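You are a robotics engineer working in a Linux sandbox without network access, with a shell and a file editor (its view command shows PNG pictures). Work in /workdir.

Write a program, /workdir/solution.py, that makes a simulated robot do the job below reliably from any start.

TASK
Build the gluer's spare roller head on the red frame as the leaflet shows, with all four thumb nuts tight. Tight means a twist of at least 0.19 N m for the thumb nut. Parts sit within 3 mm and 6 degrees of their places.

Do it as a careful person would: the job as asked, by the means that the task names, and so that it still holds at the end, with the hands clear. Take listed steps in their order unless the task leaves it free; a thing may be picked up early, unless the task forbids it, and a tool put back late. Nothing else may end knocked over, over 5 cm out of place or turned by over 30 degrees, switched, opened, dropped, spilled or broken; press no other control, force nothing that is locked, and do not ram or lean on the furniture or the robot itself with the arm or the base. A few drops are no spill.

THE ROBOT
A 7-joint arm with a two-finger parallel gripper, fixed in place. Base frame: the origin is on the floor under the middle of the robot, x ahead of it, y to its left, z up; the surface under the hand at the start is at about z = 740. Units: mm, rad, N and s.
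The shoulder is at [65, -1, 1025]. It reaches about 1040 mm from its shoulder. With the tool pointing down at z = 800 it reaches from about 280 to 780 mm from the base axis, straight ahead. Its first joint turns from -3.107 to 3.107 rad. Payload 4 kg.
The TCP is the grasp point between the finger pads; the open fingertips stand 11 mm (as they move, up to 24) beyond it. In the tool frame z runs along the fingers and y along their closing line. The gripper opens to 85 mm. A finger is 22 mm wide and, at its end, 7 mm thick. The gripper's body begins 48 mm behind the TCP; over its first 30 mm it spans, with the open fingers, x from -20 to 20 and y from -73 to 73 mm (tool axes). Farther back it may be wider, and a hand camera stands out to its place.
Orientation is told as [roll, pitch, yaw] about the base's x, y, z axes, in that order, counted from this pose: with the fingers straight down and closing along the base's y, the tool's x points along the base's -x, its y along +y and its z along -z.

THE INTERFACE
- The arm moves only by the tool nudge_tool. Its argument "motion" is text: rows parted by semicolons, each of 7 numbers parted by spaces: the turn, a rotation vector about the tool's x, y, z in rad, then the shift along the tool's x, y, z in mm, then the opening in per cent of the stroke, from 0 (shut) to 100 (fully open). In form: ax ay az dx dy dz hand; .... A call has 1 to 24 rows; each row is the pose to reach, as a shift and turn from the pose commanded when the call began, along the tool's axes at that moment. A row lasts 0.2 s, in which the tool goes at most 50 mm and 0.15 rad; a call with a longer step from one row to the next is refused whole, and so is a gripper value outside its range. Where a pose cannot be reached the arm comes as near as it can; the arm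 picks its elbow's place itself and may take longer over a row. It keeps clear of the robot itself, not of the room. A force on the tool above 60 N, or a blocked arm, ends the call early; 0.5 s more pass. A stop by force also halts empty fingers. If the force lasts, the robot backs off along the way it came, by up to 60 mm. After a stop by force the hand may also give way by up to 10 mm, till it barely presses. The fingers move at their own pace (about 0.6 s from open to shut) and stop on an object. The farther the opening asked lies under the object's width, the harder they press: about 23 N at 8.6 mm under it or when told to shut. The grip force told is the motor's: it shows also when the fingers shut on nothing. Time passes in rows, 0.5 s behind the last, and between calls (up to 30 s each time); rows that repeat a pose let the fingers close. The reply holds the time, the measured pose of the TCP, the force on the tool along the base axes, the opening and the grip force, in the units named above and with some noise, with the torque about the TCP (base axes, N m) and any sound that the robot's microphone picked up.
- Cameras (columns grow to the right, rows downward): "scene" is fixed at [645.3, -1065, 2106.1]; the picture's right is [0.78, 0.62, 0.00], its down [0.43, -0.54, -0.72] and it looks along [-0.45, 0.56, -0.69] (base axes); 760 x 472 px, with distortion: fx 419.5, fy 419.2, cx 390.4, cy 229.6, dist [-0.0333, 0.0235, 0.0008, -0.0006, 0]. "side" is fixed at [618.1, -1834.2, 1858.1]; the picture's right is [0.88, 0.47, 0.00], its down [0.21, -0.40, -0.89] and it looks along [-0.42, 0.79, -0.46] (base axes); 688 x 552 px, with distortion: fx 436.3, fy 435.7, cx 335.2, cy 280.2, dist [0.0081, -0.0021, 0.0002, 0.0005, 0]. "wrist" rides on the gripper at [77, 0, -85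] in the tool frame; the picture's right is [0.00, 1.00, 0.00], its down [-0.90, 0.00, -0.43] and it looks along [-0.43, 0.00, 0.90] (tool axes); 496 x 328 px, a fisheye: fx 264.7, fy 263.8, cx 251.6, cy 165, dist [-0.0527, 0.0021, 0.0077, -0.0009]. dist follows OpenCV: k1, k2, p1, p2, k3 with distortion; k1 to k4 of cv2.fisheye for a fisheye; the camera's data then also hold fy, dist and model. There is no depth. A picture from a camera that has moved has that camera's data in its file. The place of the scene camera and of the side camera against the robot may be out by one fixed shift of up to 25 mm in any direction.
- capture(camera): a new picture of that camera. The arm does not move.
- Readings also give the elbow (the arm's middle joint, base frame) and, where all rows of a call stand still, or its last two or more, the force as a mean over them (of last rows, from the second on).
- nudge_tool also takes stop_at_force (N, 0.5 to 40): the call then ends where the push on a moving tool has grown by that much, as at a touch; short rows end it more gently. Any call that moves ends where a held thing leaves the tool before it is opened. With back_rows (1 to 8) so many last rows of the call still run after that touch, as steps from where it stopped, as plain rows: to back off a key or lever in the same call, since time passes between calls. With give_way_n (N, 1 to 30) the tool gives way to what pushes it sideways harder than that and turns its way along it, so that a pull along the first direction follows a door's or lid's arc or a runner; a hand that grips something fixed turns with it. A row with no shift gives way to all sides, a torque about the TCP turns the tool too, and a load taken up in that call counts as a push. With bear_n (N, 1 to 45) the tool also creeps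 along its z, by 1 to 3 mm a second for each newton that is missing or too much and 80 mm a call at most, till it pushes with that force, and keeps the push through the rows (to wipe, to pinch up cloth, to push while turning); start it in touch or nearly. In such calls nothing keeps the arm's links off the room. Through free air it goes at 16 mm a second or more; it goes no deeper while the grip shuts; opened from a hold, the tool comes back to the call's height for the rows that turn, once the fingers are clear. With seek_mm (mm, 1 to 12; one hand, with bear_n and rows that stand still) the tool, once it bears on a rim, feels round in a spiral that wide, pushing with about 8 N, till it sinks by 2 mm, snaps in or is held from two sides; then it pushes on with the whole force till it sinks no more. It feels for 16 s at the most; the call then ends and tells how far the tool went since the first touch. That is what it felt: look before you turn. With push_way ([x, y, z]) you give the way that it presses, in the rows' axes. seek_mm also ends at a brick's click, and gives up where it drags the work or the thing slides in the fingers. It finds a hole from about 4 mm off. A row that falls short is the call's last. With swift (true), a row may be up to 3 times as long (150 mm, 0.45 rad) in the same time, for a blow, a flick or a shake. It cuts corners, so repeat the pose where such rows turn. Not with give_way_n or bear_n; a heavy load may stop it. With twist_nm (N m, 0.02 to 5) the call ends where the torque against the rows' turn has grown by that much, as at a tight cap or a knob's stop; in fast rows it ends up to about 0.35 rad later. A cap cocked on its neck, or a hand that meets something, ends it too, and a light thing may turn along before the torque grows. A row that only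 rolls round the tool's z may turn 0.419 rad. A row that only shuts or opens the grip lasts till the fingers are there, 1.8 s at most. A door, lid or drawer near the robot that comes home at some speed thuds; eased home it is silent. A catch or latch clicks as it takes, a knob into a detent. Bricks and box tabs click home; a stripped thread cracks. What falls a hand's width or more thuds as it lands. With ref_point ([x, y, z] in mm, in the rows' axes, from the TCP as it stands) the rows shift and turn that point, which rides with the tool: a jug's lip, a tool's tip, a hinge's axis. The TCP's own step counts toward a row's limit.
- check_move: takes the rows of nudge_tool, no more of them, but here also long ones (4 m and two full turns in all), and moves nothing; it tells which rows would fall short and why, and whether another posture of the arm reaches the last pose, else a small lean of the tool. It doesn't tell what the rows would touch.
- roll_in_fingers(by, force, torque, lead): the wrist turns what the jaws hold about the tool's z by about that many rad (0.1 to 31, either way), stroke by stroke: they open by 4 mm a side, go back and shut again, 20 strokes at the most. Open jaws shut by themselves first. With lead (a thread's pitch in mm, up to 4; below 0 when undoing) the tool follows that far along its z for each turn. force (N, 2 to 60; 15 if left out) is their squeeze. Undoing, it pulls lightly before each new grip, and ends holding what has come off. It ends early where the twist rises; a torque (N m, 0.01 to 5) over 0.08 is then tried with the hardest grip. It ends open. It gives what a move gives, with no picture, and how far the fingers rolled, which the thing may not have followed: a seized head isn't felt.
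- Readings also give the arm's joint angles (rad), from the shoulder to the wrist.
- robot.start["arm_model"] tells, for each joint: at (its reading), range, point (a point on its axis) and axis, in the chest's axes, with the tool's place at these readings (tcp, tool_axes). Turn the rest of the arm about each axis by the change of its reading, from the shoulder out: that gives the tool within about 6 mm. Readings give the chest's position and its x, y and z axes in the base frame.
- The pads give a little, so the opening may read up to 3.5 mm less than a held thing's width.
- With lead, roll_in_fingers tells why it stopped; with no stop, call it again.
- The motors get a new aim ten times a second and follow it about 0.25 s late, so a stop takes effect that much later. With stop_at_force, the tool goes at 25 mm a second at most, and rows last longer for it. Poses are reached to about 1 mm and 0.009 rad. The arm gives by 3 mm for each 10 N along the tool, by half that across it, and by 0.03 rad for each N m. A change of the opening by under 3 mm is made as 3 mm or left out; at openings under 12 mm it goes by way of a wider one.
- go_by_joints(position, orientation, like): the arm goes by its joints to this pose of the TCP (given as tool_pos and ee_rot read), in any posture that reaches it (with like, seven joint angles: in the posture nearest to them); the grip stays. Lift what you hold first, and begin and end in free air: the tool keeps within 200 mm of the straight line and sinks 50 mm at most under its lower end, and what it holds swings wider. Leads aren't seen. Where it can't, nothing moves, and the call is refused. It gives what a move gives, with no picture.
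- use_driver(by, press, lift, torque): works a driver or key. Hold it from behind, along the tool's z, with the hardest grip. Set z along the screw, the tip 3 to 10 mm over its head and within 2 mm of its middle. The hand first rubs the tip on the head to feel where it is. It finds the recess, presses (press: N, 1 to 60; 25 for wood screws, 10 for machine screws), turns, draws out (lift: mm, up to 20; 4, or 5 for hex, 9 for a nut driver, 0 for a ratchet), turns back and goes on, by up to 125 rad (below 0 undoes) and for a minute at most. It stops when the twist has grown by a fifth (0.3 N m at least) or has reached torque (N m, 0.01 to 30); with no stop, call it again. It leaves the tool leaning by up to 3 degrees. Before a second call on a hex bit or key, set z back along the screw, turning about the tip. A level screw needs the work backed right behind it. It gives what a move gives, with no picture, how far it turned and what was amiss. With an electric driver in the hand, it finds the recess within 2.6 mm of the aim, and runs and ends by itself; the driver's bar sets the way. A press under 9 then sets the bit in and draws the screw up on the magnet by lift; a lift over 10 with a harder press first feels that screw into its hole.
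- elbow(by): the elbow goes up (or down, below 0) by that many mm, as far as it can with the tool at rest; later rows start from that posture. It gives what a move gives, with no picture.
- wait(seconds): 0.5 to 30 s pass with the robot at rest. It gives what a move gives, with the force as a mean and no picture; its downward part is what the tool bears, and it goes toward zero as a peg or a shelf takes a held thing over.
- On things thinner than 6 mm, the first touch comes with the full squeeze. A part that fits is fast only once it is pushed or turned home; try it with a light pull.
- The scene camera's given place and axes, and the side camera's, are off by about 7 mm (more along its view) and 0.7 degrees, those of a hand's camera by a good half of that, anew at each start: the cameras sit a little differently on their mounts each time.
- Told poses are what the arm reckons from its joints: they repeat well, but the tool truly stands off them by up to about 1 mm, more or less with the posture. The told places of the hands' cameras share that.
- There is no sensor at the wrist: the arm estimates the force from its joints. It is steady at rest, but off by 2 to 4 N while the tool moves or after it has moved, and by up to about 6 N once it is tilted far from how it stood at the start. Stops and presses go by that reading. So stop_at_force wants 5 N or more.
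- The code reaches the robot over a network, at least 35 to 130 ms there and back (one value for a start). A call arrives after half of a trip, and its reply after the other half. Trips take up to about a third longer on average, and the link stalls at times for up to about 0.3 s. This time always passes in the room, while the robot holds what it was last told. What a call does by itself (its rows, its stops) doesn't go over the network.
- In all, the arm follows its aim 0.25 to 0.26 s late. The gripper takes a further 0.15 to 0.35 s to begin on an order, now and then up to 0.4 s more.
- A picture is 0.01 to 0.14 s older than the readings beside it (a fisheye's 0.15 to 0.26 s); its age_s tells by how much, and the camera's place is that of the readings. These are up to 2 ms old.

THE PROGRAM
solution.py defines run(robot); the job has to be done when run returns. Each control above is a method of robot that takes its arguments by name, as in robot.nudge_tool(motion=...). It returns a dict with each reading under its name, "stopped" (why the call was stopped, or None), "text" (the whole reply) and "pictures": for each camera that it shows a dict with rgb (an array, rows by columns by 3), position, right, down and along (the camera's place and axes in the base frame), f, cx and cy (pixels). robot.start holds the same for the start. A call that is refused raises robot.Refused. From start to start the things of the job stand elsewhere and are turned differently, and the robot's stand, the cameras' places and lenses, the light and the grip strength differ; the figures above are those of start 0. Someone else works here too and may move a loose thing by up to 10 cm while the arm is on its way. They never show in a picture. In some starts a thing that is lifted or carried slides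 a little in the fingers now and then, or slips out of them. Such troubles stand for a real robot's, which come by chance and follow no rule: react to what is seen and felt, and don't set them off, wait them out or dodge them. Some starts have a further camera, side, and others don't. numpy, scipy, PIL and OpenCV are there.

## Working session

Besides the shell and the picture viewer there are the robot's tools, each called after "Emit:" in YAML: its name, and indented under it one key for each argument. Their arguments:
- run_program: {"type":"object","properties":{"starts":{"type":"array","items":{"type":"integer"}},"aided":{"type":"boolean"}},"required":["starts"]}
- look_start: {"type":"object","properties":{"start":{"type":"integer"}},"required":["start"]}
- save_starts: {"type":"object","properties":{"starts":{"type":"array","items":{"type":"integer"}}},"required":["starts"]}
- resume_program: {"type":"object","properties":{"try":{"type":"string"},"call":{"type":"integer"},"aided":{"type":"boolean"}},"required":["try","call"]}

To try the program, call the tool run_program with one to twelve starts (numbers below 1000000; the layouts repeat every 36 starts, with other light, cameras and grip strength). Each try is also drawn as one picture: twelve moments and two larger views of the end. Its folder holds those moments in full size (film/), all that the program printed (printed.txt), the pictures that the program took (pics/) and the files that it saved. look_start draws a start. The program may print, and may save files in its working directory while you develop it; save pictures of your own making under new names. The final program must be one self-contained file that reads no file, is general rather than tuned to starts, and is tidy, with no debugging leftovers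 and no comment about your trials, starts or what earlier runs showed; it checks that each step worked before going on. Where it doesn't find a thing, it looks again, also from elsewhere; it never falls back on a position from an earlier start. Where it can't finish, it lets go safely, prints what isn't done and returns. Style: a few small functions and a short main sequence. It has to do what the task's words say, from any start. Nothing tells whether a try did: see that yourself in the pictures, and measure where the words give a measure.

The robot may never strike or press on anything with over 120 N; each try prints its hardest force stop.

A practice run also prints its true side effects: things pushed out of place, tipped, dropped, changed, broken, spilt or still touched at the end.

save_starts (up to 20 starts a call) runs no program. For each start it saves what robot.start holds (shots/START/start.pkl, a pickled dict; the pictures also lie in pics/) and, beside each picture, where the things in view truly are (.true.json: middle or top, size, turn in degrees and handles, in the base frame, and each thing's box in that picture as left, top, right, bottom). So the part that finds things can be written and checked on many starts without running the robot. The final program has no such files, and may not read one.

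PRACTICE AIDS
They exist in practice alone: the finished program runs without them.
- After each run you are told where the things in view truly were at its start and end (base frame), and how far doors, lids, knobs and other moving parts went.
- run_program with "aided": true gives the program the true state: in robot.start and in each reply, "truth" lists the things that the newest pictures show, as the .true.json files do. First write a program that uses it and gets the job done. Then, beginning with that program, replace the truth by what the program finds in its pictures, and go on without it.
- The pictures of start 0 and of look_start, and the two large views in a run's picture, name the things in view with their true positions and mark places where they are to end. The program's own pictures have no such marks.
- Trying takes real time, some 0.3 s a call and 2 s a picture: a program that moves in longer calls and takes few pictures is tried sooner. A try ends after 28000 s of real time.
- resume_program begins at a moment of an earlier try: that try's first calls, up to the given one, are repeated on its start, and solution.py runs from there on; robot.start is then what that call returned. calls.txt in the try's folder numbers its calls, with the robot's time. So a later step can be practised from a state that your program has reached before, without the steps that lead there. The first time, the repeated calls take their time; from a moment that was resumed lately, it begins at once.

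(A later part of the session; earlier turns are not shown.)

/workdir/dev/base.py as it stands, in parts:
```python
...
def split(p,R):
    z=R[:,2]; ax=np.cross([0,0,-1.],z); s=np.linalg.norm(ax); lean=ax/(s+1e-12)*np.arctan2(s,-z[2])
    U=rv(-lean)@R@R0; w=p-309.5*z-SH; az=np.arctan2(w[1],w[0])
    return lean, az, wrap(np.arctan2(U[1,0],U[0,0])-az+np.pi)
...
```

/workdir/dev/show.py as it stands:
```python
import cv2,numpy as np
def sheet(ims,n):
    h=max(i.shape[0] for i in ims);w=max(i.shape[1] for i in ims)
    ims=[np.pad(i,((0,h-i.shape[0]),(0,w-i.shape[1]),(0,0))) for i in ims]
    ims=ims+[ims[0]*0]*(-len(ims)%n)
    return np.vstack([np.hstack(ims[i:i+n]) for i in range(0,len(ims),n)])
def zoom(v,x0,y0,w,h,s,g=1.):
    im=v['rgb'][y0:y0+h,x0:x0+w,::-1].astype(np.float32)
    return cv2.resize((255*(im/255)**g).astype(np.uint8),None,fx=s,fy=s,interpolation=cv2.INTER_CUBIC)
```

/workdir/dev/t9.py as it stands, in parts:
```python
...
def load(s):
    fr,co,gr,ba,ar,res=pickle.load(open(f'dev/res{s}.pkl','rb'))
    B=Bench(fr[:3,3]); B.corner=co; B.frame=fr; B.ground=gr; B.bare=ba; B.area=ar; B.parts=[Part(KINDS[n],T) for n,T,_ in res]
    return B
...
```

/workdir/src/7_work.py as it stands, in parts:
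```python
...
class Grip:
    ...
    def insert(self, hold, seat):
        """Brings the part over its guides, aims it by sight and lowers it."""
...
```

View /workdir/runs/039_start29/film.png

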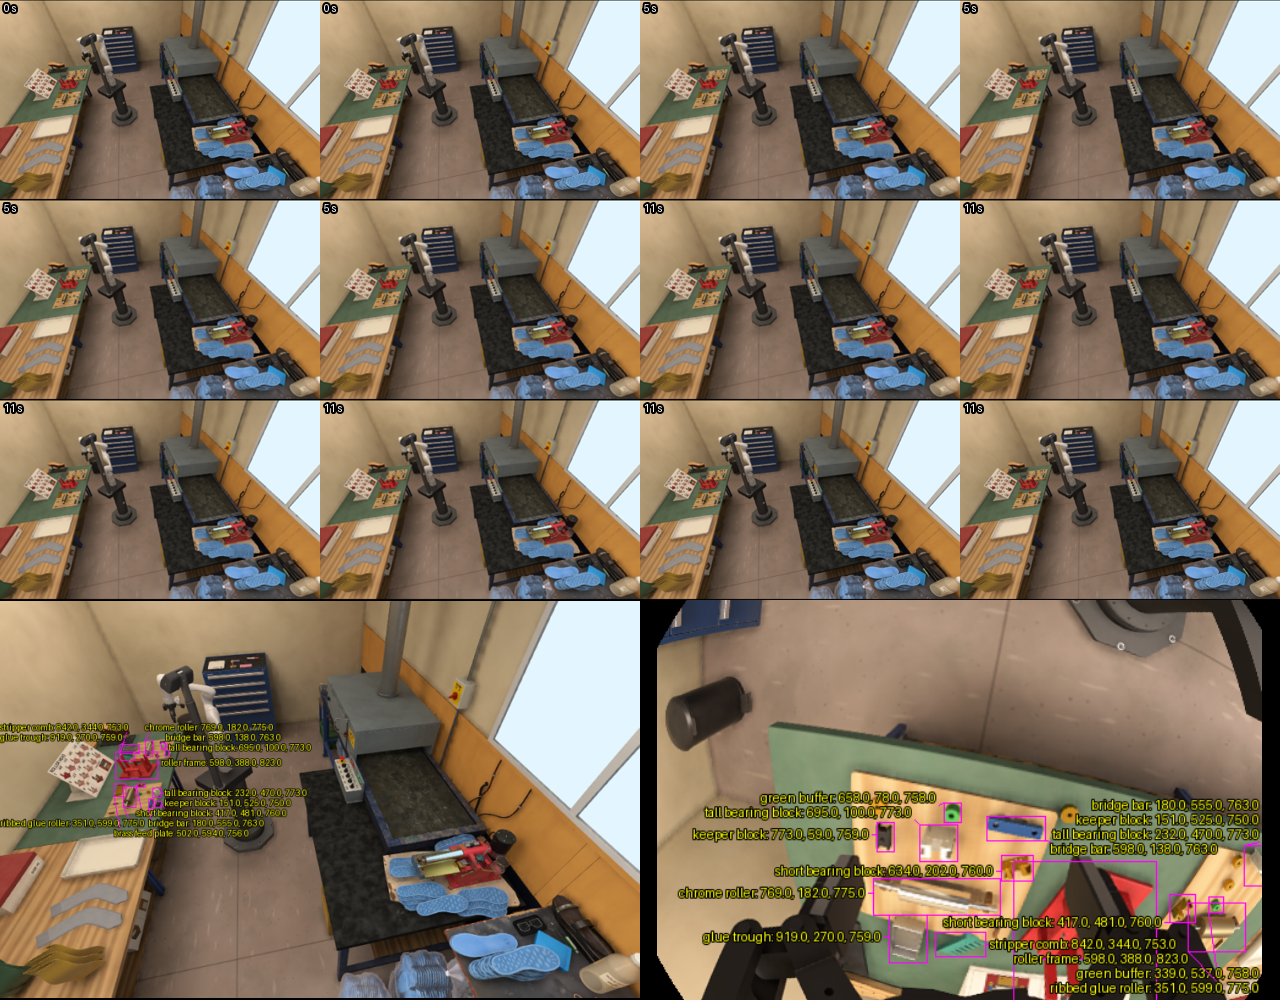

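```bash
cd /workdir; cat runs/039_start29/calls.txt; ls runs/039_start29 runs/039_start29/pics; cat runs/039_start29/printed.txt | cut -c1-200; cp solution.py good/final_039.py
```

```text
1 1.7 s elbow
2 2.5 s nudge_tool
3 5.2 s nudge_tool
4 6.1 s elbow
5 7.0 s elbow
6 7.9 s nudge_tool
7 8.8 s elbow
8 9.6 s elbow
9 10.6 s nudge_tool
runs/039_start29:
calls.txt
film
film.png
pics
printed.txt
solution.py

runs/039_start29/pics:
000_scene.json
000_scene.png
000_side.json
000_side.png
000_wrist.json
000_wrist.png
Stopped: the arm did not get where it should. Not built in: glue trough, short bearing block, short bearing block, ribbed glue roller, stripper comb, feed plate, tall bearing block, tall bearing block
```

Emit:
save_starts:
  starts: [29]

```text
shots/29: start.pkl, pics/000_scene.true.json, pics/000_wrist.true.json, pics/000_side.true.json
```

```bash
cd /workdir && python - <<'EOF'
import pickle, numpy as np, glob
np.set_printoptions(suppress=True, linewidth=200, precision=2)
import sys; sys.path.insert(0,'/tmp'); import f
for p in sorted(glob.glob('shots/*/start.pkl'), key=lambda p:int(p.split('/')[1])):
    s=pickle.load(open(p,'rb'))
    print(p.split('/')[1], np.array(s['tool_pos']), np.array(s['ee_rot']), np.array(s['joint angles']), np.array(s['elbow']))
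print(s['arm_model'])
EOF
nproc; uptime; ls -la --time-style=full-iso runs/039_*/calls.txt
```

```text
0 [  89.5  410.6 1046.9] [0. 0. 0.] [ 1.47  0.26 -0.04  1.56  0.01  1.33  1.64] [  76.1  105.2 1431.9]
1 [ 118.5  357.  1108.5] [0. 0. 0.] [ 1.4   0.12 -0.    1.53  0.    1.49  1.74] [  73.1   47.1 1443.1]
2 [ 375.9  264.6 1110. ] [0. 0. 0.] [ 0.7   0.23  0.02  1.38 -0.01  1.52  2.45] [ 138.    59.1 1433.8]
3 [ 159.8  437.3 1023.9] [0. 0. 0.] [ 1.34  0.35 -0.    1.49  0.    1.29  1.8 ] [  98.   141.1 1418.9]
4 [ 444.2  102.6 1110. ] [0. 0. 0.] [-0.54  0.43 -1.24  1.4   0.4   1.59  2.48] [ 200.1  -95.  1410.1]
5 [ -38.7  374.1 1080.2] [0. 0. 0.] [ 1.35  0.23 -0.6   1.53  0.13  1.42  1.18] [  85.9   89.  1434.9]
6 [ 206.6  410.6 1059.3] [0. 0. 0.] [ 1.2   0.31 -0.04  1.45  0.01  1.39  1.91] [ 111.1  117.1 1426.1]
7 [ 342.5  296.5 1066.6] [0. 0. 0.] [0.81 0.24 0.   1.51 0.   1.39 2.33] [ 132.9   69.1 1432.9]
8 [  34.   458.9 1059.2] [ 0.  0. -0.] [ 1.64  0.36  0.03  1.37 -0.01  1.41  1.52] [  55.  148. 1419.]
9 [ 485.6  244.1 1060.1] [0. 0. 0.] [ 0.28  0.47 -0.41  1.24  0.18  1.47  2.48] [ 244.    45.9 1401.1]
10 [ 439.7  134.8 1098.8] [-0.  0.  0.] [-0.43  0.43 -1.19  1.42  0.39  1.56  2.42] [ 209.   -79.1 1410. ]
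11 [ 255.8  370.  1041.8] [0. 0. 0.] [ 1.07  0.28 -0.01  1.55  0.    1.32  2.06] [ 118.9   98.1 1430. ]
12 [ 457.2   68.4 1075.2] [ 0. -0. -0.] [-0.56  0.39 -1.07  1.49  0.35  1.46  2.63] [ 187.   -91.1 1416.1]
13 [ 442.3  126.1 1010.4] [ 0. -0.  0.] [-0.24  0.35 -0.76  1.66  0.26  1.24  2.57] [ 194.9  -41.  1420.9]
14 [ 322.5  280.5 1085.6] [ 0. -0. -0.] [ 0.73  0.18 -0.1   1.54  0.02  1.43  2.31] [ 118.    45.  1439.1]
15 [ 478.4  259.  1017.1] [0. 0. 0.] [ 0.38  0.48 -0.27  1.35  0.13  1.33  2.48] [ 240.1   66.3 1399. ]
16 [ 222.7  398.3 1087.1] [ 0. -0. -0.] [ 1.22  0.28  0.05  1.39 -0.01  1.47  1.97] [ 105.9  108.3 1429. ]
17 [ -37.7  374.1 1086.6] [0. 0. 0.] [ 1.3   0.24 -0.67  1.51  0.15  1.45  1.16] [  92.    89.9 1435. ]
18 [ 176.9  436.1 1083.1] [0. 0. 0.] [ 1.31  0.34  0.01  1.33 -0.    1.48  1.84] [ 101.   132.  1421.9]
19 [ 437.2  142.2 1084.3] [0. 0. 0.] [-0.4   0.41 -1.13  1.46  0.37  1.5   2.41] [ 207.   -72.  1412.9]
29 [ 543.1  -12.5 1009.2] [0. 0. 0.] [-0.56  0.61 -0.94  1.38  0.5   1.39  2.76] [ 258.  -132.9 1372.1]
72 [ 262.1  377.8 1077.8] [0. 0. 0.] [ 1.04  0.28 -0.04  1.42  0.01  1.44  2.05] [ 123.    99.1 1429. ]
73 [ 117.3  444.5 1019.5] [ 0. -0.  0.] [ 1.44  0.35 -0.01  1.51  0.01  1.28  1.7 ] [  85.1  144.  1419. ]
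74 [ 423.3 -140.3 1072.8] [0. 0. 0.] [ 0.18  0.21  0.7   1.57 -0.14  1.41 -2.62] [ 153.2   10.1 1435.1]
75 [ 475.4  263.2 1026.2] [0. 0. 0.] [ 0.39  0.47 -0.28  1.32  0.13  1.36  2.47] [ 237.9   66.8 1400. ]
76 [ 245.9  388.7 1069.9] [0. 0. 0.] [ 1.08  0.29 -0.05  1.44  0.02  1.41  2.01] [ 121.  104. 1428.]
77 [ 126.3  355.1 1108.3] [ 0.  0. -0.] [ 1.38  0.11 -0.01  1.54 -0.    1.49  1.76] [  74.    45.1 1443. ]
78 [ 406.6  207.5 1087.2] [ 0. -0.  0.] [ 0.1   0.27 -0.58  1.46  0.14  1.45  2.46] [ 168.    5. 1432.]
79 [ 389.3  244.4 1109.8] [0. 0. 0.] [ 0.55  0.23 -0.11  1.39  0.02  1.52  2.48] [ 145.1   46.  1434.1]
80 [ 271.9  371.  1084.2] [0. 0. 0.] [ 1.03  0.28 -0.03  1.41  0.01  1.46  2.09] [ 124.1   96.1 1430.1]
81 [ 436.5  143.6 1045.4] [0. 0. 0.] [-0.37  0.42 -1.07  1.56  0.37  1.38  2.41] [ 211.   -68.  1412.2]
82 [  41.9  457.8 1058.3] [ 0. -0.  0.] [ 1.65  0.36  0.06  1.38 -0.02  1.41  1.55] [  53.9  147.1 1419. ]
83 [  55.1  456.6 1005.8] [0. 0. 0.] [ 1.55  0.39 -0.04  1.51  0.02  1.25  1.55] [  67.9  158.2 1415.2]
84 [ 376.   266.  1079.2] [ 0.  0. -0.] [ 0.5   0.26 -0.27  1.46  0.07  1.43  2.38] [ 156.    45.  1432.1]
85 [ 101.7  448.7 1040.7] [0. 0. 0.] [ 1.47  0.35 -0.01  1.45  0.    1.35  1.66] [  80.   142.9 1419.9]
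86 [ 208.4  409.6 1051.7] [0. 0. 0.] [ 1.19  0.31 -0.04  1.47  0.01  1.36  1.91] [ 113.1  118.  1425. ]
87 [ 116.4  445.2 1056.3] [ 0. -0.  0.] [ 1.4   0.34 -0.07  1.41  0.02  1.39  1.68] [  89.1  136.  1421.9]
88 [ 402.7  325.2 1011.7] [ 0. -0.  0.] [ 0.67  0.42 -0.14  1.44  0.06  1.29  2.33] [ 199.   102.2 1409. ]
89 [ -51.   373.4 1089.9] [ 0.  0. -0.] [ 1.35  0.24 -0.66  1.49  0.15  1.46  1.13] [  88.    92.9 1434.1]
90 [ 439.8  108.7 1035.8] [0. 0. 0.] [-0.48  0.41 -1.08  1.61  0.36  1.35  2.49] [ 198.9  -82.  1413.1]
91 [ 454.4   70.3 1030.8] [0. 0. 0.] [-0.58  0.45 -1.12  1.61  0.41  1.35  2.56] [ 202.  -105.1 1407.1]
108 [ 452.4   24.1 1078. ] [ 0.  0. -0.] [-0.8   0.5  -1.36  1.5   0.48  1.53  2.58] [ 189.  -147.  1397.9]
109 [ 452.9   82.8 1109.6] [ 0. -0.  0.] [-0.55  0.39 -1.13  1.39  0.35  1.57  2.58] [ 189.2  -89.  1415.9]
110 [ 259.7  379.9 1020.8] [0. 0. 0.] [ 1.05  0.31 -0.05  1.56  0.02  1.26  2.04] [ 130.2  109.9 1425. ]
111 [ 410.5  174.2 1041.2] [ 0.  0. -0.] [-0.12  0.29 -0.76  1.61  0.21  1.32  2.47] [ 176.   -21.1 1429. ]
112 [ -11.   459.7 1027.8] [0. 0. 0.] [ 1.66  0.39 -0.09  1.42  0.03  1.32  1.39] [  49.8  161.  1414. ]
113 [ 146.3  435.8 1063. ] [0. 0. 0.] [ 1.32  0.33 -0.08  1.41  0.03  1.41  1.74] [  99.1  129.1 1423.1]
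114 [ 475.7  -59.5 1017.6] [0. 0. 0.] [ 0.74  0.65  1.51  1.63 -0.65  1.49 -2.32] [ 258.9  166.  1356.9]
115 [ 459.8  -10.  1090. ] [0. 0. 0.] [ 2.2  -0.75  1.37  1.51  0.75  1.76  2.4 ] [ 235.  -221.2 1337.1]
116 [ 436.3  144.8 1060.7] [0. 0. 0.] [-0.37  0.41 -1.09  1.52  0.36  1.43  2.41] [ 208.1  -68.2 1413.1]
117 [ 458.   128.5 1074.4] [0. 0. 0.] [-0.38  0.43 -1.06  1.44  0.38  1.48  2.47] [ 217.   -71.  1409.2]
118 [ 439.   135.8 1056.2] [0. 0. 0.] [-0.4   0.42 -1.09  1.54  0.37  1.42  2.43] [ 208.9  -73.1 1411.9]
119 [ 204.7  411.6 1079. ] [0. 0. 0.] [ 1.22  0.3  -0.01  1.39  0.    1.45  1.91] [ 107.   115.2 1426.9]
120 [ 208.8  378.  1057.5] [0. 0. 0.] [ 1.18  0.24 -0.02  1.55  0.01  1.36  1.94] [ 103.1   89.  1434. ]
121 [ 435.9  147.  1060.6] [0. 0. 0.] [-0.37  0.41 -1.08  1.52  0.36  1.43  2.41] [ 209.2  -65.9 1413.1]
122 [  89.7  451.1 1034.9] [ 0. -0.  0.] [ 1.46  0.36 -0.06  1.45  0.02  1.33  1.62] [  81.1  146.  1418.9]
123 [ -20.3  459.7 1027.6] [0. 0. 0.] [ 1.66  0.4  -0.12  1.42  0.05  1.32  1.36] [  51.  163. 1413.]
124 [ 456.6   55.2 1046. ] [0. 0. 0.] [-0.62  0.43 -1.12  1.57  0.39  1.39  2.61] [ 192.  -105.9 1410. ]
125 [ 324.6  288.9 1039.3] [0. 0. 0.] [ 0.73  0.22 -0.12  1.63  0.03  1.29  2.29] [ 131.    57.2 1435.9]
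126 [  67.2  370.2 1098.3] [0. 0. 0.] [ 1.52  0.14 -0.03  1.54  0.    1.46  1.59] [  68.1   57.  1441.9]
127 [ 288.8  358.2 1072.1] [ 0. -0.  0.] [ 0.96  0.28 -0.05  1.45  0.01  1.42  2.13] [ 130.1   90.9 1429.9]
144 [  55.1  456.3 1060.1] [ 0. -0.  0.] [ 1.6   0.35  0.03  1.38 -0.01  1.41  1.57] [  61.1  145.  1419.9]
145 [ 542.    36.4 1011.7] [-0.  0.  0.] [-0.45  0.61 -0.93  1.37  0.48  1.4   2.67] [ 268.9 -110.  1373. ]
146 [ 416.7  105.1 1002.4] [ 0. -0.  0.] [-0.42  0.32 -0.92  1.76  0.27  1.19  2.57] [ 174.   -59.8 1426.1]
147 [  21.1  459.5 1050.7] [0. 0. 0.] [ 1.64  0.37 -0.02  1.38  0.01  1.39  1.48] [  54.9  151.9 1417. ]
148 [ 454.5   67.8 1083.1] [0. 0. 0.] [-0.59  0.4  -1.12  1.47  0.36  1.5   2.62] [ 186.9  -95.8 1414. ]
149 [ 147.3  435.7 1021.9] [ 0.  0. -0.] [ 1.33  0.35 -0.05  1.51  0.02  1.28  1.75] [  98.9  138.  1420. ]
150 [ 217.8  449.9 1017.8] [0. 0. 0.] [ 1.22  0.42 -0.01  1.41  0.01  1.31  1.91] [ 124.2  161.  1408.1]
151 [ 180.8  329.7 1092.6] [0. 0. 0.] [ 1.21  0.09 -0.    1.61  0.    1.44  1.93] [  79.    34.7 1443.9]
152 [  52.   445.4 1046.7] [0. 0. 0.] [ 1.58  0.33 -0.01  1.45  0.    1.36  1.55] [  64.   138.1 1421.9]
153 [ 113.8  445.8 1062.2] [ 0.  0. -0.] [ 1.42  0.34 -0.04  1.4   0.01  1.41  1.68] [  86.   136.  1422.1]
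154 [ 358.8  287.5 1017.3] [0. 0. 0.] [ 0.7   0.29 -0.09  1.62  0.03  1.24  2.35] [ 154.1   72.  1429. ]
155 [ 226.2  400.6 1043.8] [0. 0. 0.] [ 1.15  0.31 -0.04  1.49  0.01  1.34  1.96] [ 116.9  114.  1426. ]
156 [ 100.4  463.5 1053.2] [0. 0. 0.] [ 1.51  0.38  0.05  1.36 -0.02  1.4   1.68] [  73.9  155.  1416. ]
157 [ 325.1  325.3 1030. ] [0. 0. 0.] [ 0.85  0.29 -0.04  1.57  0.01  1.28  2.25] [ 141.9   86.1 1428.9]
158 [ 309.9  340.  1090.3] [0. 0. 0.] [ 0.95  0.26  0.02  1.41 -0.01  1.47  2.21] [ 128.   85. 1431.]
159 [ -49.   457.4 1006.7] [ 0.  0. -0.] [ 1.65  0.43 -0.23  1.45  0.1   1.27  1.25] [  51.7  174.1 1408.3]
160 [ 110.1  446.4 1007.9] [0. 0. 0.] [ 1.41  0.37 -0.07  1.52  0.03  1.25  1.66] [  89.9  149.  1417.1]
161 [ 281.1  325.8 1105.7] [-0.  0.  0.] [ 0.96  0.19 -0.01  1.45  0.    1.5   2.17] [ 110.2   63.  1438. ]
162 [ 422.2  182.1 1065.7] [ 0.  0. -0.] [ 0.02  0.28 -0.59  1.51  0.16  1.39  2.52] [ 175.    -4.1 1430.1]
163 [ 516.   169.6 1086.4] [-0.  0.  0.] [-0.03  0.51 -0.7   1.17  0.32  1.57  2.54] [ 261.1  -13.  1394.9]
180 [ 449.7   -8.5 1059.7] [ 0.  0. -0.] [ 2.15 -0.72  1.41  1.62  0.72  1.64  2.4 ] [ 220.1 -222.9 1343.9]
181 [ 481.4  131.5 1036.3] [ 0. -0.  0.] [-0.27  0.47 -0.89  1.47  0.36  1.38  2.51] [ 236.   -57.  1402.9]
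182 [ 465.2   45.3 1060. ] [-0. -0.  0.] [-0.59  0.4  -1.02  1.51  0.35  1.42  2.69] [ 187.   -95.1 1415. ]
183 [ -68.6  369.3 1053.6] [-0.  0.  0.] [ 1.35  0.28 -0.73  1.58  0.19  1.35  1.04] [  91.2  107.  1429.9]
184 [ 203.9  429.8 1039.2] [0. 0. 0.] [ 1.24  0.36 -0.01  1.44  0.    1.34  1.89] [ 113.   137.2 1418.9]
185 [ 290.3  356.6 1055.1] [-0.  0. -0.] [ 0.95  0.28 -0.07  1.49  0.02  1.37  2.12] [ 132.8   92.  1428.9]
186 [ 410.9  206.5 1103.6] [0. 0. 0.] [ 0.12  0.27 -0.55  1.4   0.14  1.51  2.48] [ 168.1    7.1 1430.8]
187 [ 501.5   47.2 1014.8] [ 0. -0. -0.] [-0.5   0.52 -0.95  1.51  0.43  1.34  2.65] [ 233.9 -103.9 1394.1]
188 [ 278.3  366.2 1095.7] [0. 0. 0.] [ 1.03  0.27  0.    1.38 -0.    1.49  2.11] [ 123.1   94.2 1430.2]
189 [ 458.7  -41.  1055.1] [ 0. -0.  0.] [ 2.11 -0.78  1.4   1.6   0.77  1.67  2.46] [ 219.  -243.  1329.8]
190 [  74.1  453.5 1057.4] [ 0. -0.  0.] [ 1.53  0.35 -0.01  1.39  0.01  1.4   1.6 ] [  71.   143.2 1419.9]
191 [ 304.7  366.8 1077.8] [ 0.  0. -0.] [ 0.98  0.31  0.    1.38 -0.    1.45  2.16] [ 136.9  104.9 1424.9]
192 [ 309.5  339.9 1053.9] [0. 0. 0.] [ 0.9   0.28 -0.05  1.51  0.01  1.36  2.19] [ 136.1   86.  1430.1]
193 [  34.7  374.4 1077.3] [0. 0. 0.] [ 1.63  0.16 -0.    1.58  0.    1.4   1.51] [  61.    65.9 1440. ]
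194 [ 169.6  436.9 1085.8] [ 0.  0. -0.] [ 1.33  0.33  0.01  1.33 -0.    1.48  1.82] [  98.1  132.1 1423. ]
195 [ 467.4  276.5 1059.8] [0. 0. 0.] [ 0.46  0.46 -0.23  1.23  0.1   1.46  2.47] [ 228.1   76.  1402.9]
196 [ 436.6  145.7 1107.5] [ 0. -0.  0.] [-0.09  0.27 -0.61  1.4   0.15  1.52  2.62] [ 166.  -16. 1432.]
197 [ 110.7  445.6 1032.4] [ 0. -0.  0.] [ 1.43  0.35 -0.04  1.48  0.01  1.32  1.67] [  85.2  140.8 1420.1]
198 [ 325.3  292.2 1088.6] [-0.  0.  0.] [ 0.75  0.2  -0.1   1.49  0.02  1.45  2.29] [ 125.1   53.  1437.1]
199 [ 325.1  390.  1032.8] [0. 0. 0.] [ 0.98  0.4   0.02  1.39 -0.01  1.35  2.18] [ 156.   135.  1412.2]
216 [  62.5  455.4 1041.1] [0. 0. 0.] [ 1.55  0.36 -0.02  1.43  0.01  1.35  1.57] [  68.9  148.  1418.7]
217 [  32.7  430.1 1044.7] [0. 0. 0.] [ 1.62  0.3  -0.02  1.5   0.01  1.34  1.5 ] [  59.   126.2 1426.1]
218 [ 460.2    7.5 1082.1] [ 0. -0.  0.] [-0.83  0.68 -1.61  1.48  0.68  1.67  2.44] [ 225.1 -198.9 1357. ]
219 [ 240.7  349.1 1026.4] [0. 0. 0.] [ 1.06  0.23 -0.04  1.66  0.01  1.25  2.04] [ 111.    80.1 1435. ]
220 [ 168.6  427.9 1082.9] [0. 0. 0.] [ 1.33  0.31  0.02  1.36 -0.01  1.47  1.83] [  95.   124.1 1425. ]
221 [ 343.9  305.2 1096. ] [0. 0. 0.] [ 0.79  0.25 -0.04  1.41  0.01  1.48  2.31] [ 137.    69.9 1432.9]
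222 [ 442.7   43.8 1089.9] [0. 0. 0.] [-0.79  0.59 -1.55  1.5   0.59  1.62  2.41] [ 211.9 -169.  1379. ]
223 [ 452.2  246.8 1038.8] [0. 0. 0.] [ 0.32  0.41 -0.37  1.4   0.15  1.36  2.45] [ 219.2   46.  1412. ]
224 [ 259.   379.9 1043.7] [0. 0. 0.] [ 1.07  0.3  -0.02  1.51  0.01  1.33  2.05] [ 123.9  106.1 1427. ]
225 [ 448.5  103.5 1047.1] [ 0.  0. -0.] [-0.59  0.74 -1.62  1.56  0.74  1.61  2.13] [ 284. -165. 1341.]
226 [ 357.7  288.8 1009.4] [0. 0. 0.] [ 0.71  0.29 -0.08  1.63  0.02  1.22  2.35] [ 155.1   74.9 1428. ]
227 [ 347.8  346.8 1017.3] [0. 0. 0.] [ 0.87  0.36 -0.    1.5   0.    1.28  2.27] [ 161.   111.9 1418.1]
228 [ 200.1  372.2 1046.3] [-0.  0.  0.] [ 1.19  0.23 -0.02  1.6   0.    1.32  1.93] [  99.9   85.9 1435.2]
229 [ 465.   254.8 1027.2] [0. 0. 0.] [ 0.35  0.45 -0.32  1.37  0.14  1.35  2.46] [ 230.1   57.2 1404.9]
230 [ 308.3  341.1 1079.5] [0. 0. 0.] [ 0.88  0.27 -0.08  1.44  0.02  1.44  2.18] [ 134.9   81.9 1431. ]
231 [  69.5  454.3 1018.7] [0. 0. 0.] [ 1.51  0.37 -0.05  1.48  0.02  1.28  1.58] [  74.   153.  1417.1]
232 [ 287.8  358.9 1080.4] [0. 0. 0.] [ 1.03  0.27  0.03  1.43 -0.01  1.44  2.15] [ 123.    93.9 1430. ]
233 [ 440.8  329.2 1040.1] [ 0.  0. -0.] [ 0.7   0.48 -0.01  1.25  0.    1.41  2.43] [ 211.   120.  1399.1]
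234 [ 241.7  391.3 1062.6] [0. 0. 0.] [ 1.11  0.29 -0.03  1.45  0.01  1.39  2.  ] [ 118.9  106.9 1427. ]
235 [ -58.7  371.4 1072.6] [0. 0. 0.] [ 1.36  0.25 -0.67  1.54  0.15  1.4   1.1 ] [  87.9   98.1 1433.1]
252 [ 126.3  441.7 1069.9] [ 0.  0. -0.] [ 1.42  0.33  0.01  1.38 -0.    1.43  1.73] [  85.1  133.  1422.8]
253 [ 451.3   88.5 1094.1] [0. 0. 0.] [-0.56  0.42 -1.19  1.44  0.39  1.54  2.53] [ 197.   -95.9 1411.1]
254 [ 458.7  -32.9 1073.5] [0. 0. 0.] [ 2.14 -0.76  1.39  1.55  0.75  1.71  2.45] [ 222.  -235.1 1334.3]
255 [ 126.2  354.4 1102.6] [0. 0. 0.] [ 1.36  0.11 -0.02  1.55  0.    1.47  1.76] [  74.9   46.1 1443. ]
256 [  65.6  454.6 1023.5] [-0.  0. -0.] [ 1.52  0.37 -0.04  1.47  0.02  1.3   1.57] [  72.1  151.7 1417. ]
257 [ 152.   410.7 1025.5] [0. 0. 0.] [ 1.31  0.29 -0.05  1.58  0.02  1.27  1.78] [  96.9  115.1 1428.1]
258 [  71.6  369.5 1085.3] [-0.  0.  0.] [1.54 0.14 0.   1.58 0.   1.42 1.61] [  66.9   59.1 1441. ]
259 [ 176.5  430.  1079.4] [0. 0. 0.] [ 1.31  0.32  0.    1.36 -0.    1.46  1.84] [ 100.   126.7 1424. ]
260 [  70.2  369.6 1086.2] [0. 0. 0.] [ 1.52  0.14 -0.02  1.58  0.    1.42  1.6 ] [  67.9   58.9 1441.1]
261 [ 486.4   88.2 1044.3] [0. 0. 0.] [-0.48  0.53 -1.11  1.46  0.47  1.44  2.5 ] [ 240.  -103.  1391.2]
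262 [ 324.7  325.5 1102.1] [0. 0. 0.] [0.89 0.26 0.   1.38 0.   1.51 2.26] [ 131.    79.1 1432. ]
263 [ 143.8  436.7 1040. ] [-0.  0.  0.] [ 1.32  0.34 -0.08  1.46  0.03  1.34  1.74] [ 100.1  134.2 1422. ]
264 [ 299.8  348.7 1006.7] [0. 0. 0.] [ 0.93  0.31 -0.05  1.61  0.02  1.22  2.16] [ 140.7  100.  1424.9]
265 [ 143.   347.8 1105.1] [0. 0. 0.] [ 1.32  0.11 -0.01  1.55  0.    1.48  1.81] [  76.1   41.8 1443.1]
266 [  73.6  453.6 1025.1] [0. 0. 0.] [ 1.5   0.37 -0.05  1.47  0.02  1.3   1.59] [  75.   150.1 1416.9]
267 [ -17.2  376.3 1064.5] [ 0.  0. -0.] [ 1.58  0.19 -0.23  1.59  0.04  1.36  1.32] [  65.    80.2 1438.1]
268 [ -19.   459.4 1031.6] [ 0.  0. -0.] [ 1.65  0.4  -0.13  1.41  0.05  1.33  1.36] [  53.   161.  1412.9]
269 [ 221.5  403.  1017.5] [0. 0. 0.] [ 1.18  0.33 -0.01  1.56  0.    1.26  1.95] [ 116.1  123.1 1423.2]
270 [  70.8  454.6 1062.5] [ 0.  0. -0.] [ 1.61  0.35  0.09  1.38 -0.03  1.42  1.62] [  60.2  142.9 1420. ]
271 [ 109.7  417.7 1002.4] [0. 0. 0.] [1.45 0.31 0.   1.63 0.   1.2  1.69] [  81.  126. 1426.]
288 [ 397.7  230.5 1102.8] [-0.  0. -0.] [ 0.3   0.26 -0.39  1.4   0.1   1.51  2.44] [ 161.    25.9 1432.9]
289 [  77.9  452.7 1055.6] [ 0. -0.  0.] [ 1.51  0.35 -0.02  1.4   0.01  1.39  1.61] [  72.9  143.  1420. ]
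290 [ 447.1 -108.4 1063.5] [0. 0. 0.] [ 0.04  0.23  0.4   1.56 -0.09  1.38 -2.77] [ 156.9   -1.9 1434.1]
291 [   9.4  376.5 1103.5] [0. 0. 0.] [ 1.68  0.16 -0.02  1.5   0.    1.48  1.44] [  58.    66.9 1439.9]
292 [ 417.4  193.1 1049.1] [0. 0. 0.] [ 0.02  0.3  -0.63  1.55  0.18  1.35  2.47] [ 181.9   -4.  1427.8]
293 [ 197.6  395.9 1006.9] [ 0. -0. -0.] [ 1.23  0.3  -0.01  1.63  0.    1.21  1.9 ] [ 107.1  114.9 1426.9]
294 [ 393.   239.2 1109.8] [0. 0. 0.] [ 0.49  0.24 -0.18  1.38  0.04  1.52  2.48] [ 149.    40.9 1434. ]
295 [ 346.7  301.9 1050.2] [0. 0. 0.] [ 0.81  0.27 -0.    1.53  0.    1.34  2.33] [ 139.9   75.1 1431.1]
296 [ 220.   404.1 1088.7] [ 0. -0. -0.] [ 1.16  0.29 -0.04  1.37  0.01  1.48  1.94] [ 113.   108.8 1428. ]
297 [ 505.2  -30.6 1015.5] [0. 0. 0.] [-0.73  0.59 -1.11  1.49  0.53  1.39  2.73] [ 224.2 -159.  1378.1]
298 [ 117.3  444.6 1060.5] [0. 0. 0.] [ 1.39  0.34 -0.07  1.4   0.02  1.41  1.68] [  90.   136.1 1421.9]
299 [ 226.8  400.1 1064.2] [ 0.  0. -0.] [ 1.16  0.3  -0.01  1.44  0.    1.4   1.96] [ 114.   110.9 1427.1]
300 [ 456.6  295.5 1037.6] [ 0. -0. -0.] [ 0.52  0.46 -0.2   1.29  0.09  1.39  2.43] [ 226.    88.  1401.1]
301 [ 439.9  134.6 1045.9] [0. 0. 0.] [-0.4   0.42 -1.08  1.56  0.38  1.39  2.43] [ 210.1  -72.8 1411. ]
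302 [ 267.3  374.1 1021.6] [0. 0. 0.] [ 1.05  0.31 -0.01  1.57  0.    1.26  2.08] [ 128.   109.  1426.1]
303 [ 450.3  112.1 1050.8] [0. 0. 0.] [-0.45  0.42 -1.06  1.54  0.37  1.4   2.5 ] [ 205.1  -79.  1412. ]
304 [ 338.9  310.9 1071. ] [0. 0. 0.] [ 0.84  0.26  0.01  1.48 -0.    1.41  2.31] [ 136.1   76.  1432. ]
305 [ 233.3  395.9 1004.2] [0. 0. 0.] [ 1.15  0.33 -0.01  1.59  0.    1.22  1.98] [ 120.9  123.2 1422.9]
306 [ 379.5  175.  1006.3] [0. 0. 0.] [-0.01  0.23 -0.62  1.77  0.14  1.18  2.49] [ 154.    -7.1 1435. ]
307 [ 339.8  309.8 1105.9] [0. 0. 0.] [ 0.86  0.25  0.04  1.38 -0.01  1.52  2.32] [ 131.    75.1 1433. ]
{'at': [0.86341, 0.24749, 0.04136, 1.37829, -0.01065, 1.51582, 2.31919], 'range': [[-3.05433, 3.05433], [-2.19911, 2.19911], [-3.05433, 3.05433], [0.03491, 2.53073], [-3.05433, 3.05433], [-2.04204, 2.04204], [-3.05433, 3.05433]], 'point': [[60.0, 0.0, -128.4], [64.1, -3.5, 0.0], [102.4, 31.5, 204.0], [131.2, 75.0, 407.9], [268.1, 231.9, 396.4], [340.0, 309.5, 390.6], [339.8, 309.7, 223.1]], 'axis': [[0.0, 0.0, 1.0], [-0.76, 0.6499, 0.0], [-0.1592, -0.1862, -0.9695], [-0.7333, 0.6798, -0.0101], [-0.6793, -0.7319, 0.0548], [-0.7329, 0.6803, 0.0005], [0.0003, -0.0004, 1.0]], 'slides': [False, False, False, False, False, False, False], 'tcp': [339.7, 309.8, 81.1], 'tool_axes': [[-1.0, -0.0002, 0.0003], [-0.0002, 1.0, 0.0004], [-0.0003, 0.0004, -1.0]]}
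2
 18:00:24 up 14:57,  0 users,  load average: 0.02, 0.03, 0.07
-rw-r--r-- 1 agent agent 11806 1970-01-01 00:00:00.000000000 +0000 runs/039_start20/calls.txt
-rw-r--r-- 1 agent agent 25044 1970-01-01 00:00:00.000000000 +0000 runs/039_start21/calls.txt
-rw-r--r-- 1 agent agent 26468 1970-01-01 00:00:00.000000000 +0000 runs/039_start22/calls.txt
-rw-r--r-- 1 agent agent 34839 1970-01-01 00:00:00.000000000 +0000 runs/039_start23/calls.txt
-rw-r--r-- 1 agent agent 36920 1970-01-01 00:00:00.000000000 +0000 runs/039_start24/calls.txt
-rw-r--r-- 1 agent agent 24934 1970-01-01 00:00:00.000000000 +0000 runs/039_start25/calls.txt
-rw-r--r-- 1 agent agent 25349 1970-01-01 00:00:00.000000000 +0000 runs/039_start26/calls.txt
-rw-r--r-- 1 agent agent 28023 1970-01-01 00:00:00.000000000 +0000 runs/039_start27/calls.txt
-rw-r--r-- 1 agent agent 31035 1970-01-01 00:00:00.000000000 +0000 runs/039_start28/calls.txt
-rw-r--r-- 1 agent agent   147 1970-01-01 00:00:00.000000000 +0000 runs/039_start29/calls.txt
-rw-r--r-- 1 agent agent 24656 1970-01-01 00:00:00.000000000 +0000 runs/039_start30/calls.txt
-rw-r--r-- 1 agent agent 70521 1970-01-01 00:00:00.000000000 +0000 runs/039_start31/calls.txt
```

```bash
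cd /workdir && for s in 20 24 30 31 23 28; do echo $s $(ls runs/039_start$s/pics/*wrist.png | wc -l) $(grep -c capture runs/039_start$s/calls.txt); done; ls runs/039_start31/pics | head -8; cat runs/039_start31/pics/002_wrist.json 2>/dev/null | head -30 | tr -d '\n '; echo; cat dev/v.py; cat dev/t11.py | head -60
```

```text
20 85 84
24 285 284
30 157 156
31 401 400
23 205 204
28 185 184
000_scene.json
000_scene.png
000_side.json
000_side.png
000_wrist.json
000_wrist.png
005_wrist.json
005_wrist.png

# v.py RUN scale cols idx...  : draws the noted poses on the given pictures
from lib import *
L=Log(sys.argv[1]); sc=float(sys.argv[2]); S=[]
for a in sys.argv[4:]:
    i=int(a.rstrip('cr')); v=L.view(i); th={}
    for n in L.notes:
        if len(n)==5 and i in n[4]: th[n[2]]=((KINDS.get(n[2]) or FRAME).shape,n[3])
    th=list(th.values())
    if 'r' in a: im=cv2.resize(v.lens['rgb'][:,:,::-1],None,fx=sc,fy=sc,interpolation=cv2.INTER_CUBIC)
    elif 'c' in a: im=draw(v,th,sc*2.4,68,th[:1] if len(th)>1 else ())
    else: im=draw(v,th[:1],sc)
    S.append(cv2.putText(np.ascontiguousarray(im),str(i),(4,14),0,.5,(255,255,255),1))
cv2.imwrite('pics/a.png',sheet(S,int(sys.argv[3])))
from lib import *
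def bench_at(L,pic):
    st=[n for n in L.notes if n[1]=='state' and n[0]<=pic][-1][2]; B=L.bench(st)
    m=[n for n in L.notes if n[1]=='maps' and n[0]<=pic][-1]
    B.corner=m[2]; steps=np.arange(EXTENT//CELL)*CELL+CELL//2
    B.cells=np.dstack([*np.meshgrid(B.corner[0]+steps,B.corner[1]+steps),np.zeros((len(steps),)*2)])
    B.ground=m[3]+740.; B.bare=m[4]; B.area=m[5]; B.boards=m[6]
    return B
if __name__=='__main__':
    L=Log('013_start4'); B=bench_at(L,22)
    p=[p for p in B.parts if p.kind is TROUGH][0]
    p.pose=[n for n in L.notes if n[1]=='inspect'][0][3]
    R=[Relief(B,m,p) for m in (0,2,4)]
    S=lying(p,R,[])
    print(len(S.grasps))
    for i,g in enumerate(S.grasps):
        if np.isfinite(S.costs[i].min()): print(g.pinch.width,g.pinch.middle,np.round(np.degrees(angle(g.tool[:3,2],-Z))),np.round(g.tool[:3,3]),S.costs[i].min().round(2),S.hold(i).cost)
    for pin in TROUGH.pinches: print(pin.width,pin.middle,sorted({round(np.degrees(angle(g.tool[:3,2],-Z))) for g in S.grasps if g.pinch is pin}))
```

```bash
cd /workdir && f=$(ls runs/039_start31/pics/*wrist.json | sed -n 5p); cat $f | tr -d '\n ' | cut -c1-700; echo; sed -n 1,80p dev/lib.py
cat > dev/cs.py <<'EOF'
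# cs.py RUN first last step cols scale : contact sheet of the wrist pictures (index = order of capture)
import sys,glob,cv2,numpy as np
run=sys.argv[1]; a,b,st,cols=map(int,sys.argv[2:6]); sc=float(sys.argv[6])
F=sorted(glob.glob(f'/workdir/runs/{run}/pics/*_wrist.png'),key=lambda f:int(f.split('/')[-1].split('_')[0]))[1:]
S=[]
for i in range(a,min(b+1,len(F)),st):
    im=cv2.resize(cv2.imread(F[i]),None,fx=sc,fy=sc,interpolation=cv2.INTER_AREA if sc<1 else cv2.INTER_CUBIC)
    S.append(cv2.putText(im,str(i),(4,14),0,.5,(255,255,255),1))
S+=[S[0]*0]*(-len(S)%cols)
cv2.imwrite('/workdir/pics/a.png',np.vstack([np.hstack(S[i:i+cols]) for i in range(0,len(S),cols)]))
EOF
python dev/cs.py 039_start31 60 119 1 8 0.42
```

```text
{"position":[544.0,112.7,1185.1],"right":[0.2312,-0.9729,0.0],"down":[-0.9729,-0.2313,-0.0031],"along":[0.003,0.0007,-1.0],"f":264.7,"cx":251.6,"cy":165.0,"fy":263.8,"dist":[-0.0527,0.0021,0.0077,-0.0009],"model":"fisheye","age_s":0.202}

import os
os.environ['OMP_NUM_THREADS']=os.environ['OPENBLAS_NUM_THREADS']='1'
import glob,pickle,time,os,sys
sys.path.insert(0,'/workdir/dev')
for f in sorted(glob.glob('/workdir/src/[1-9]*.py')): exec(compile(open(f).read(),f,'exec'))
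from show import sheet
def draw(v,things,sc=1.,box=None,others=()):
    im=np.ascontiguousarray(v.lens['rgb'][:,:,::-1]); x0=y0=0
    U=[v.visible(s,T,others)[1] for s,T in things]
    if box:
        c=v.project(apply(things[0][1],things[0][0].middle)); x0,y0=np.clip(c-box,0,[496-2*box,328-2*box]).astype(int); im=im[y0:y0+2*box,x0:x0+2*box]
    im=cv2.resize(im,None,fx=sc,fy=sc,interpolation=cv2.INTER_CUBIC)
    for uv in U:
        for q in ((uv-[x0,y0]+.5)*sc-.5): cv2.circle(im,tuple(int(x) for x in q*8),5 if sc<2 else 7,(255,255,0),-1,cv2.LINE_AA,3)
    return im
def survey_views(s,mount=np.eye(4)):
    A=pickle.load(open(f'/workdir/runs/007_start{s}/views.pkl','rb')); g=white_balance(A[0])
    return A,[View(p,p['width'],g,mount) for p in A[:13]]
STARTS=(0,1,3,4,5,11,12,14,15,16,17,19)
KINDS={k.name:k for k in LEAFLET}
class Log:
    def __init__(s,run):
        s.d=pickle.load(open(glob.glob(f'/workdir/runs/{run}/log.pkl')[0],'rb')); s.notes=s.d['notes']; s.c={}
    def view(s,i):
        if i not in s.c:
            p=dict(s.d['pics'][i]); p['rgb']=cv2.imdecode(p['png'],1); s.c[i]=View(p,p['width'],s.d['gains'],s.d['mount']); s.c[i].index=i
        return s.c[i]
    def bench(s,st):
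        B=Bench(st[0][:3,3]); B.frame=st[0]; B.parts=[Part(KINDS[n],T,seat) for n,T,seat in st[1]]; return B
```

View /workdir/pics/a.png

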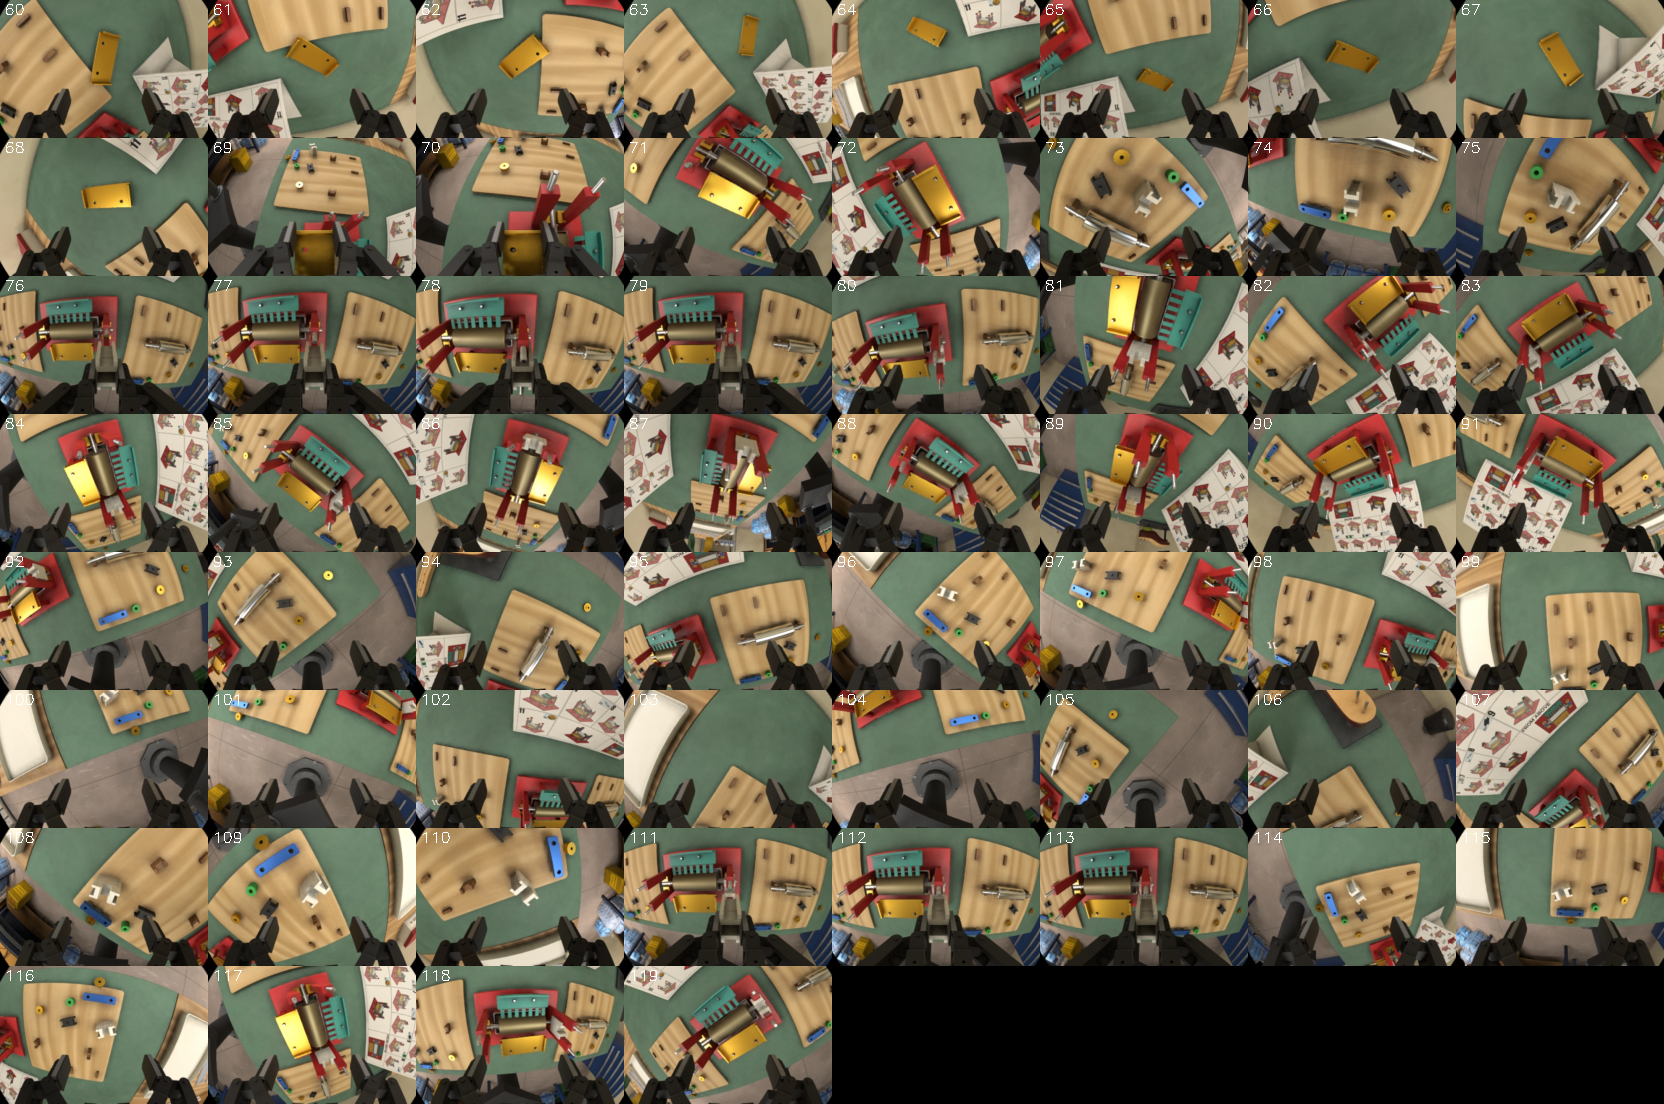

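```bash
cd /workdir && python dev/cs.py 039_start30 92 155 1 8 0.42
```

```text
(no output)
```

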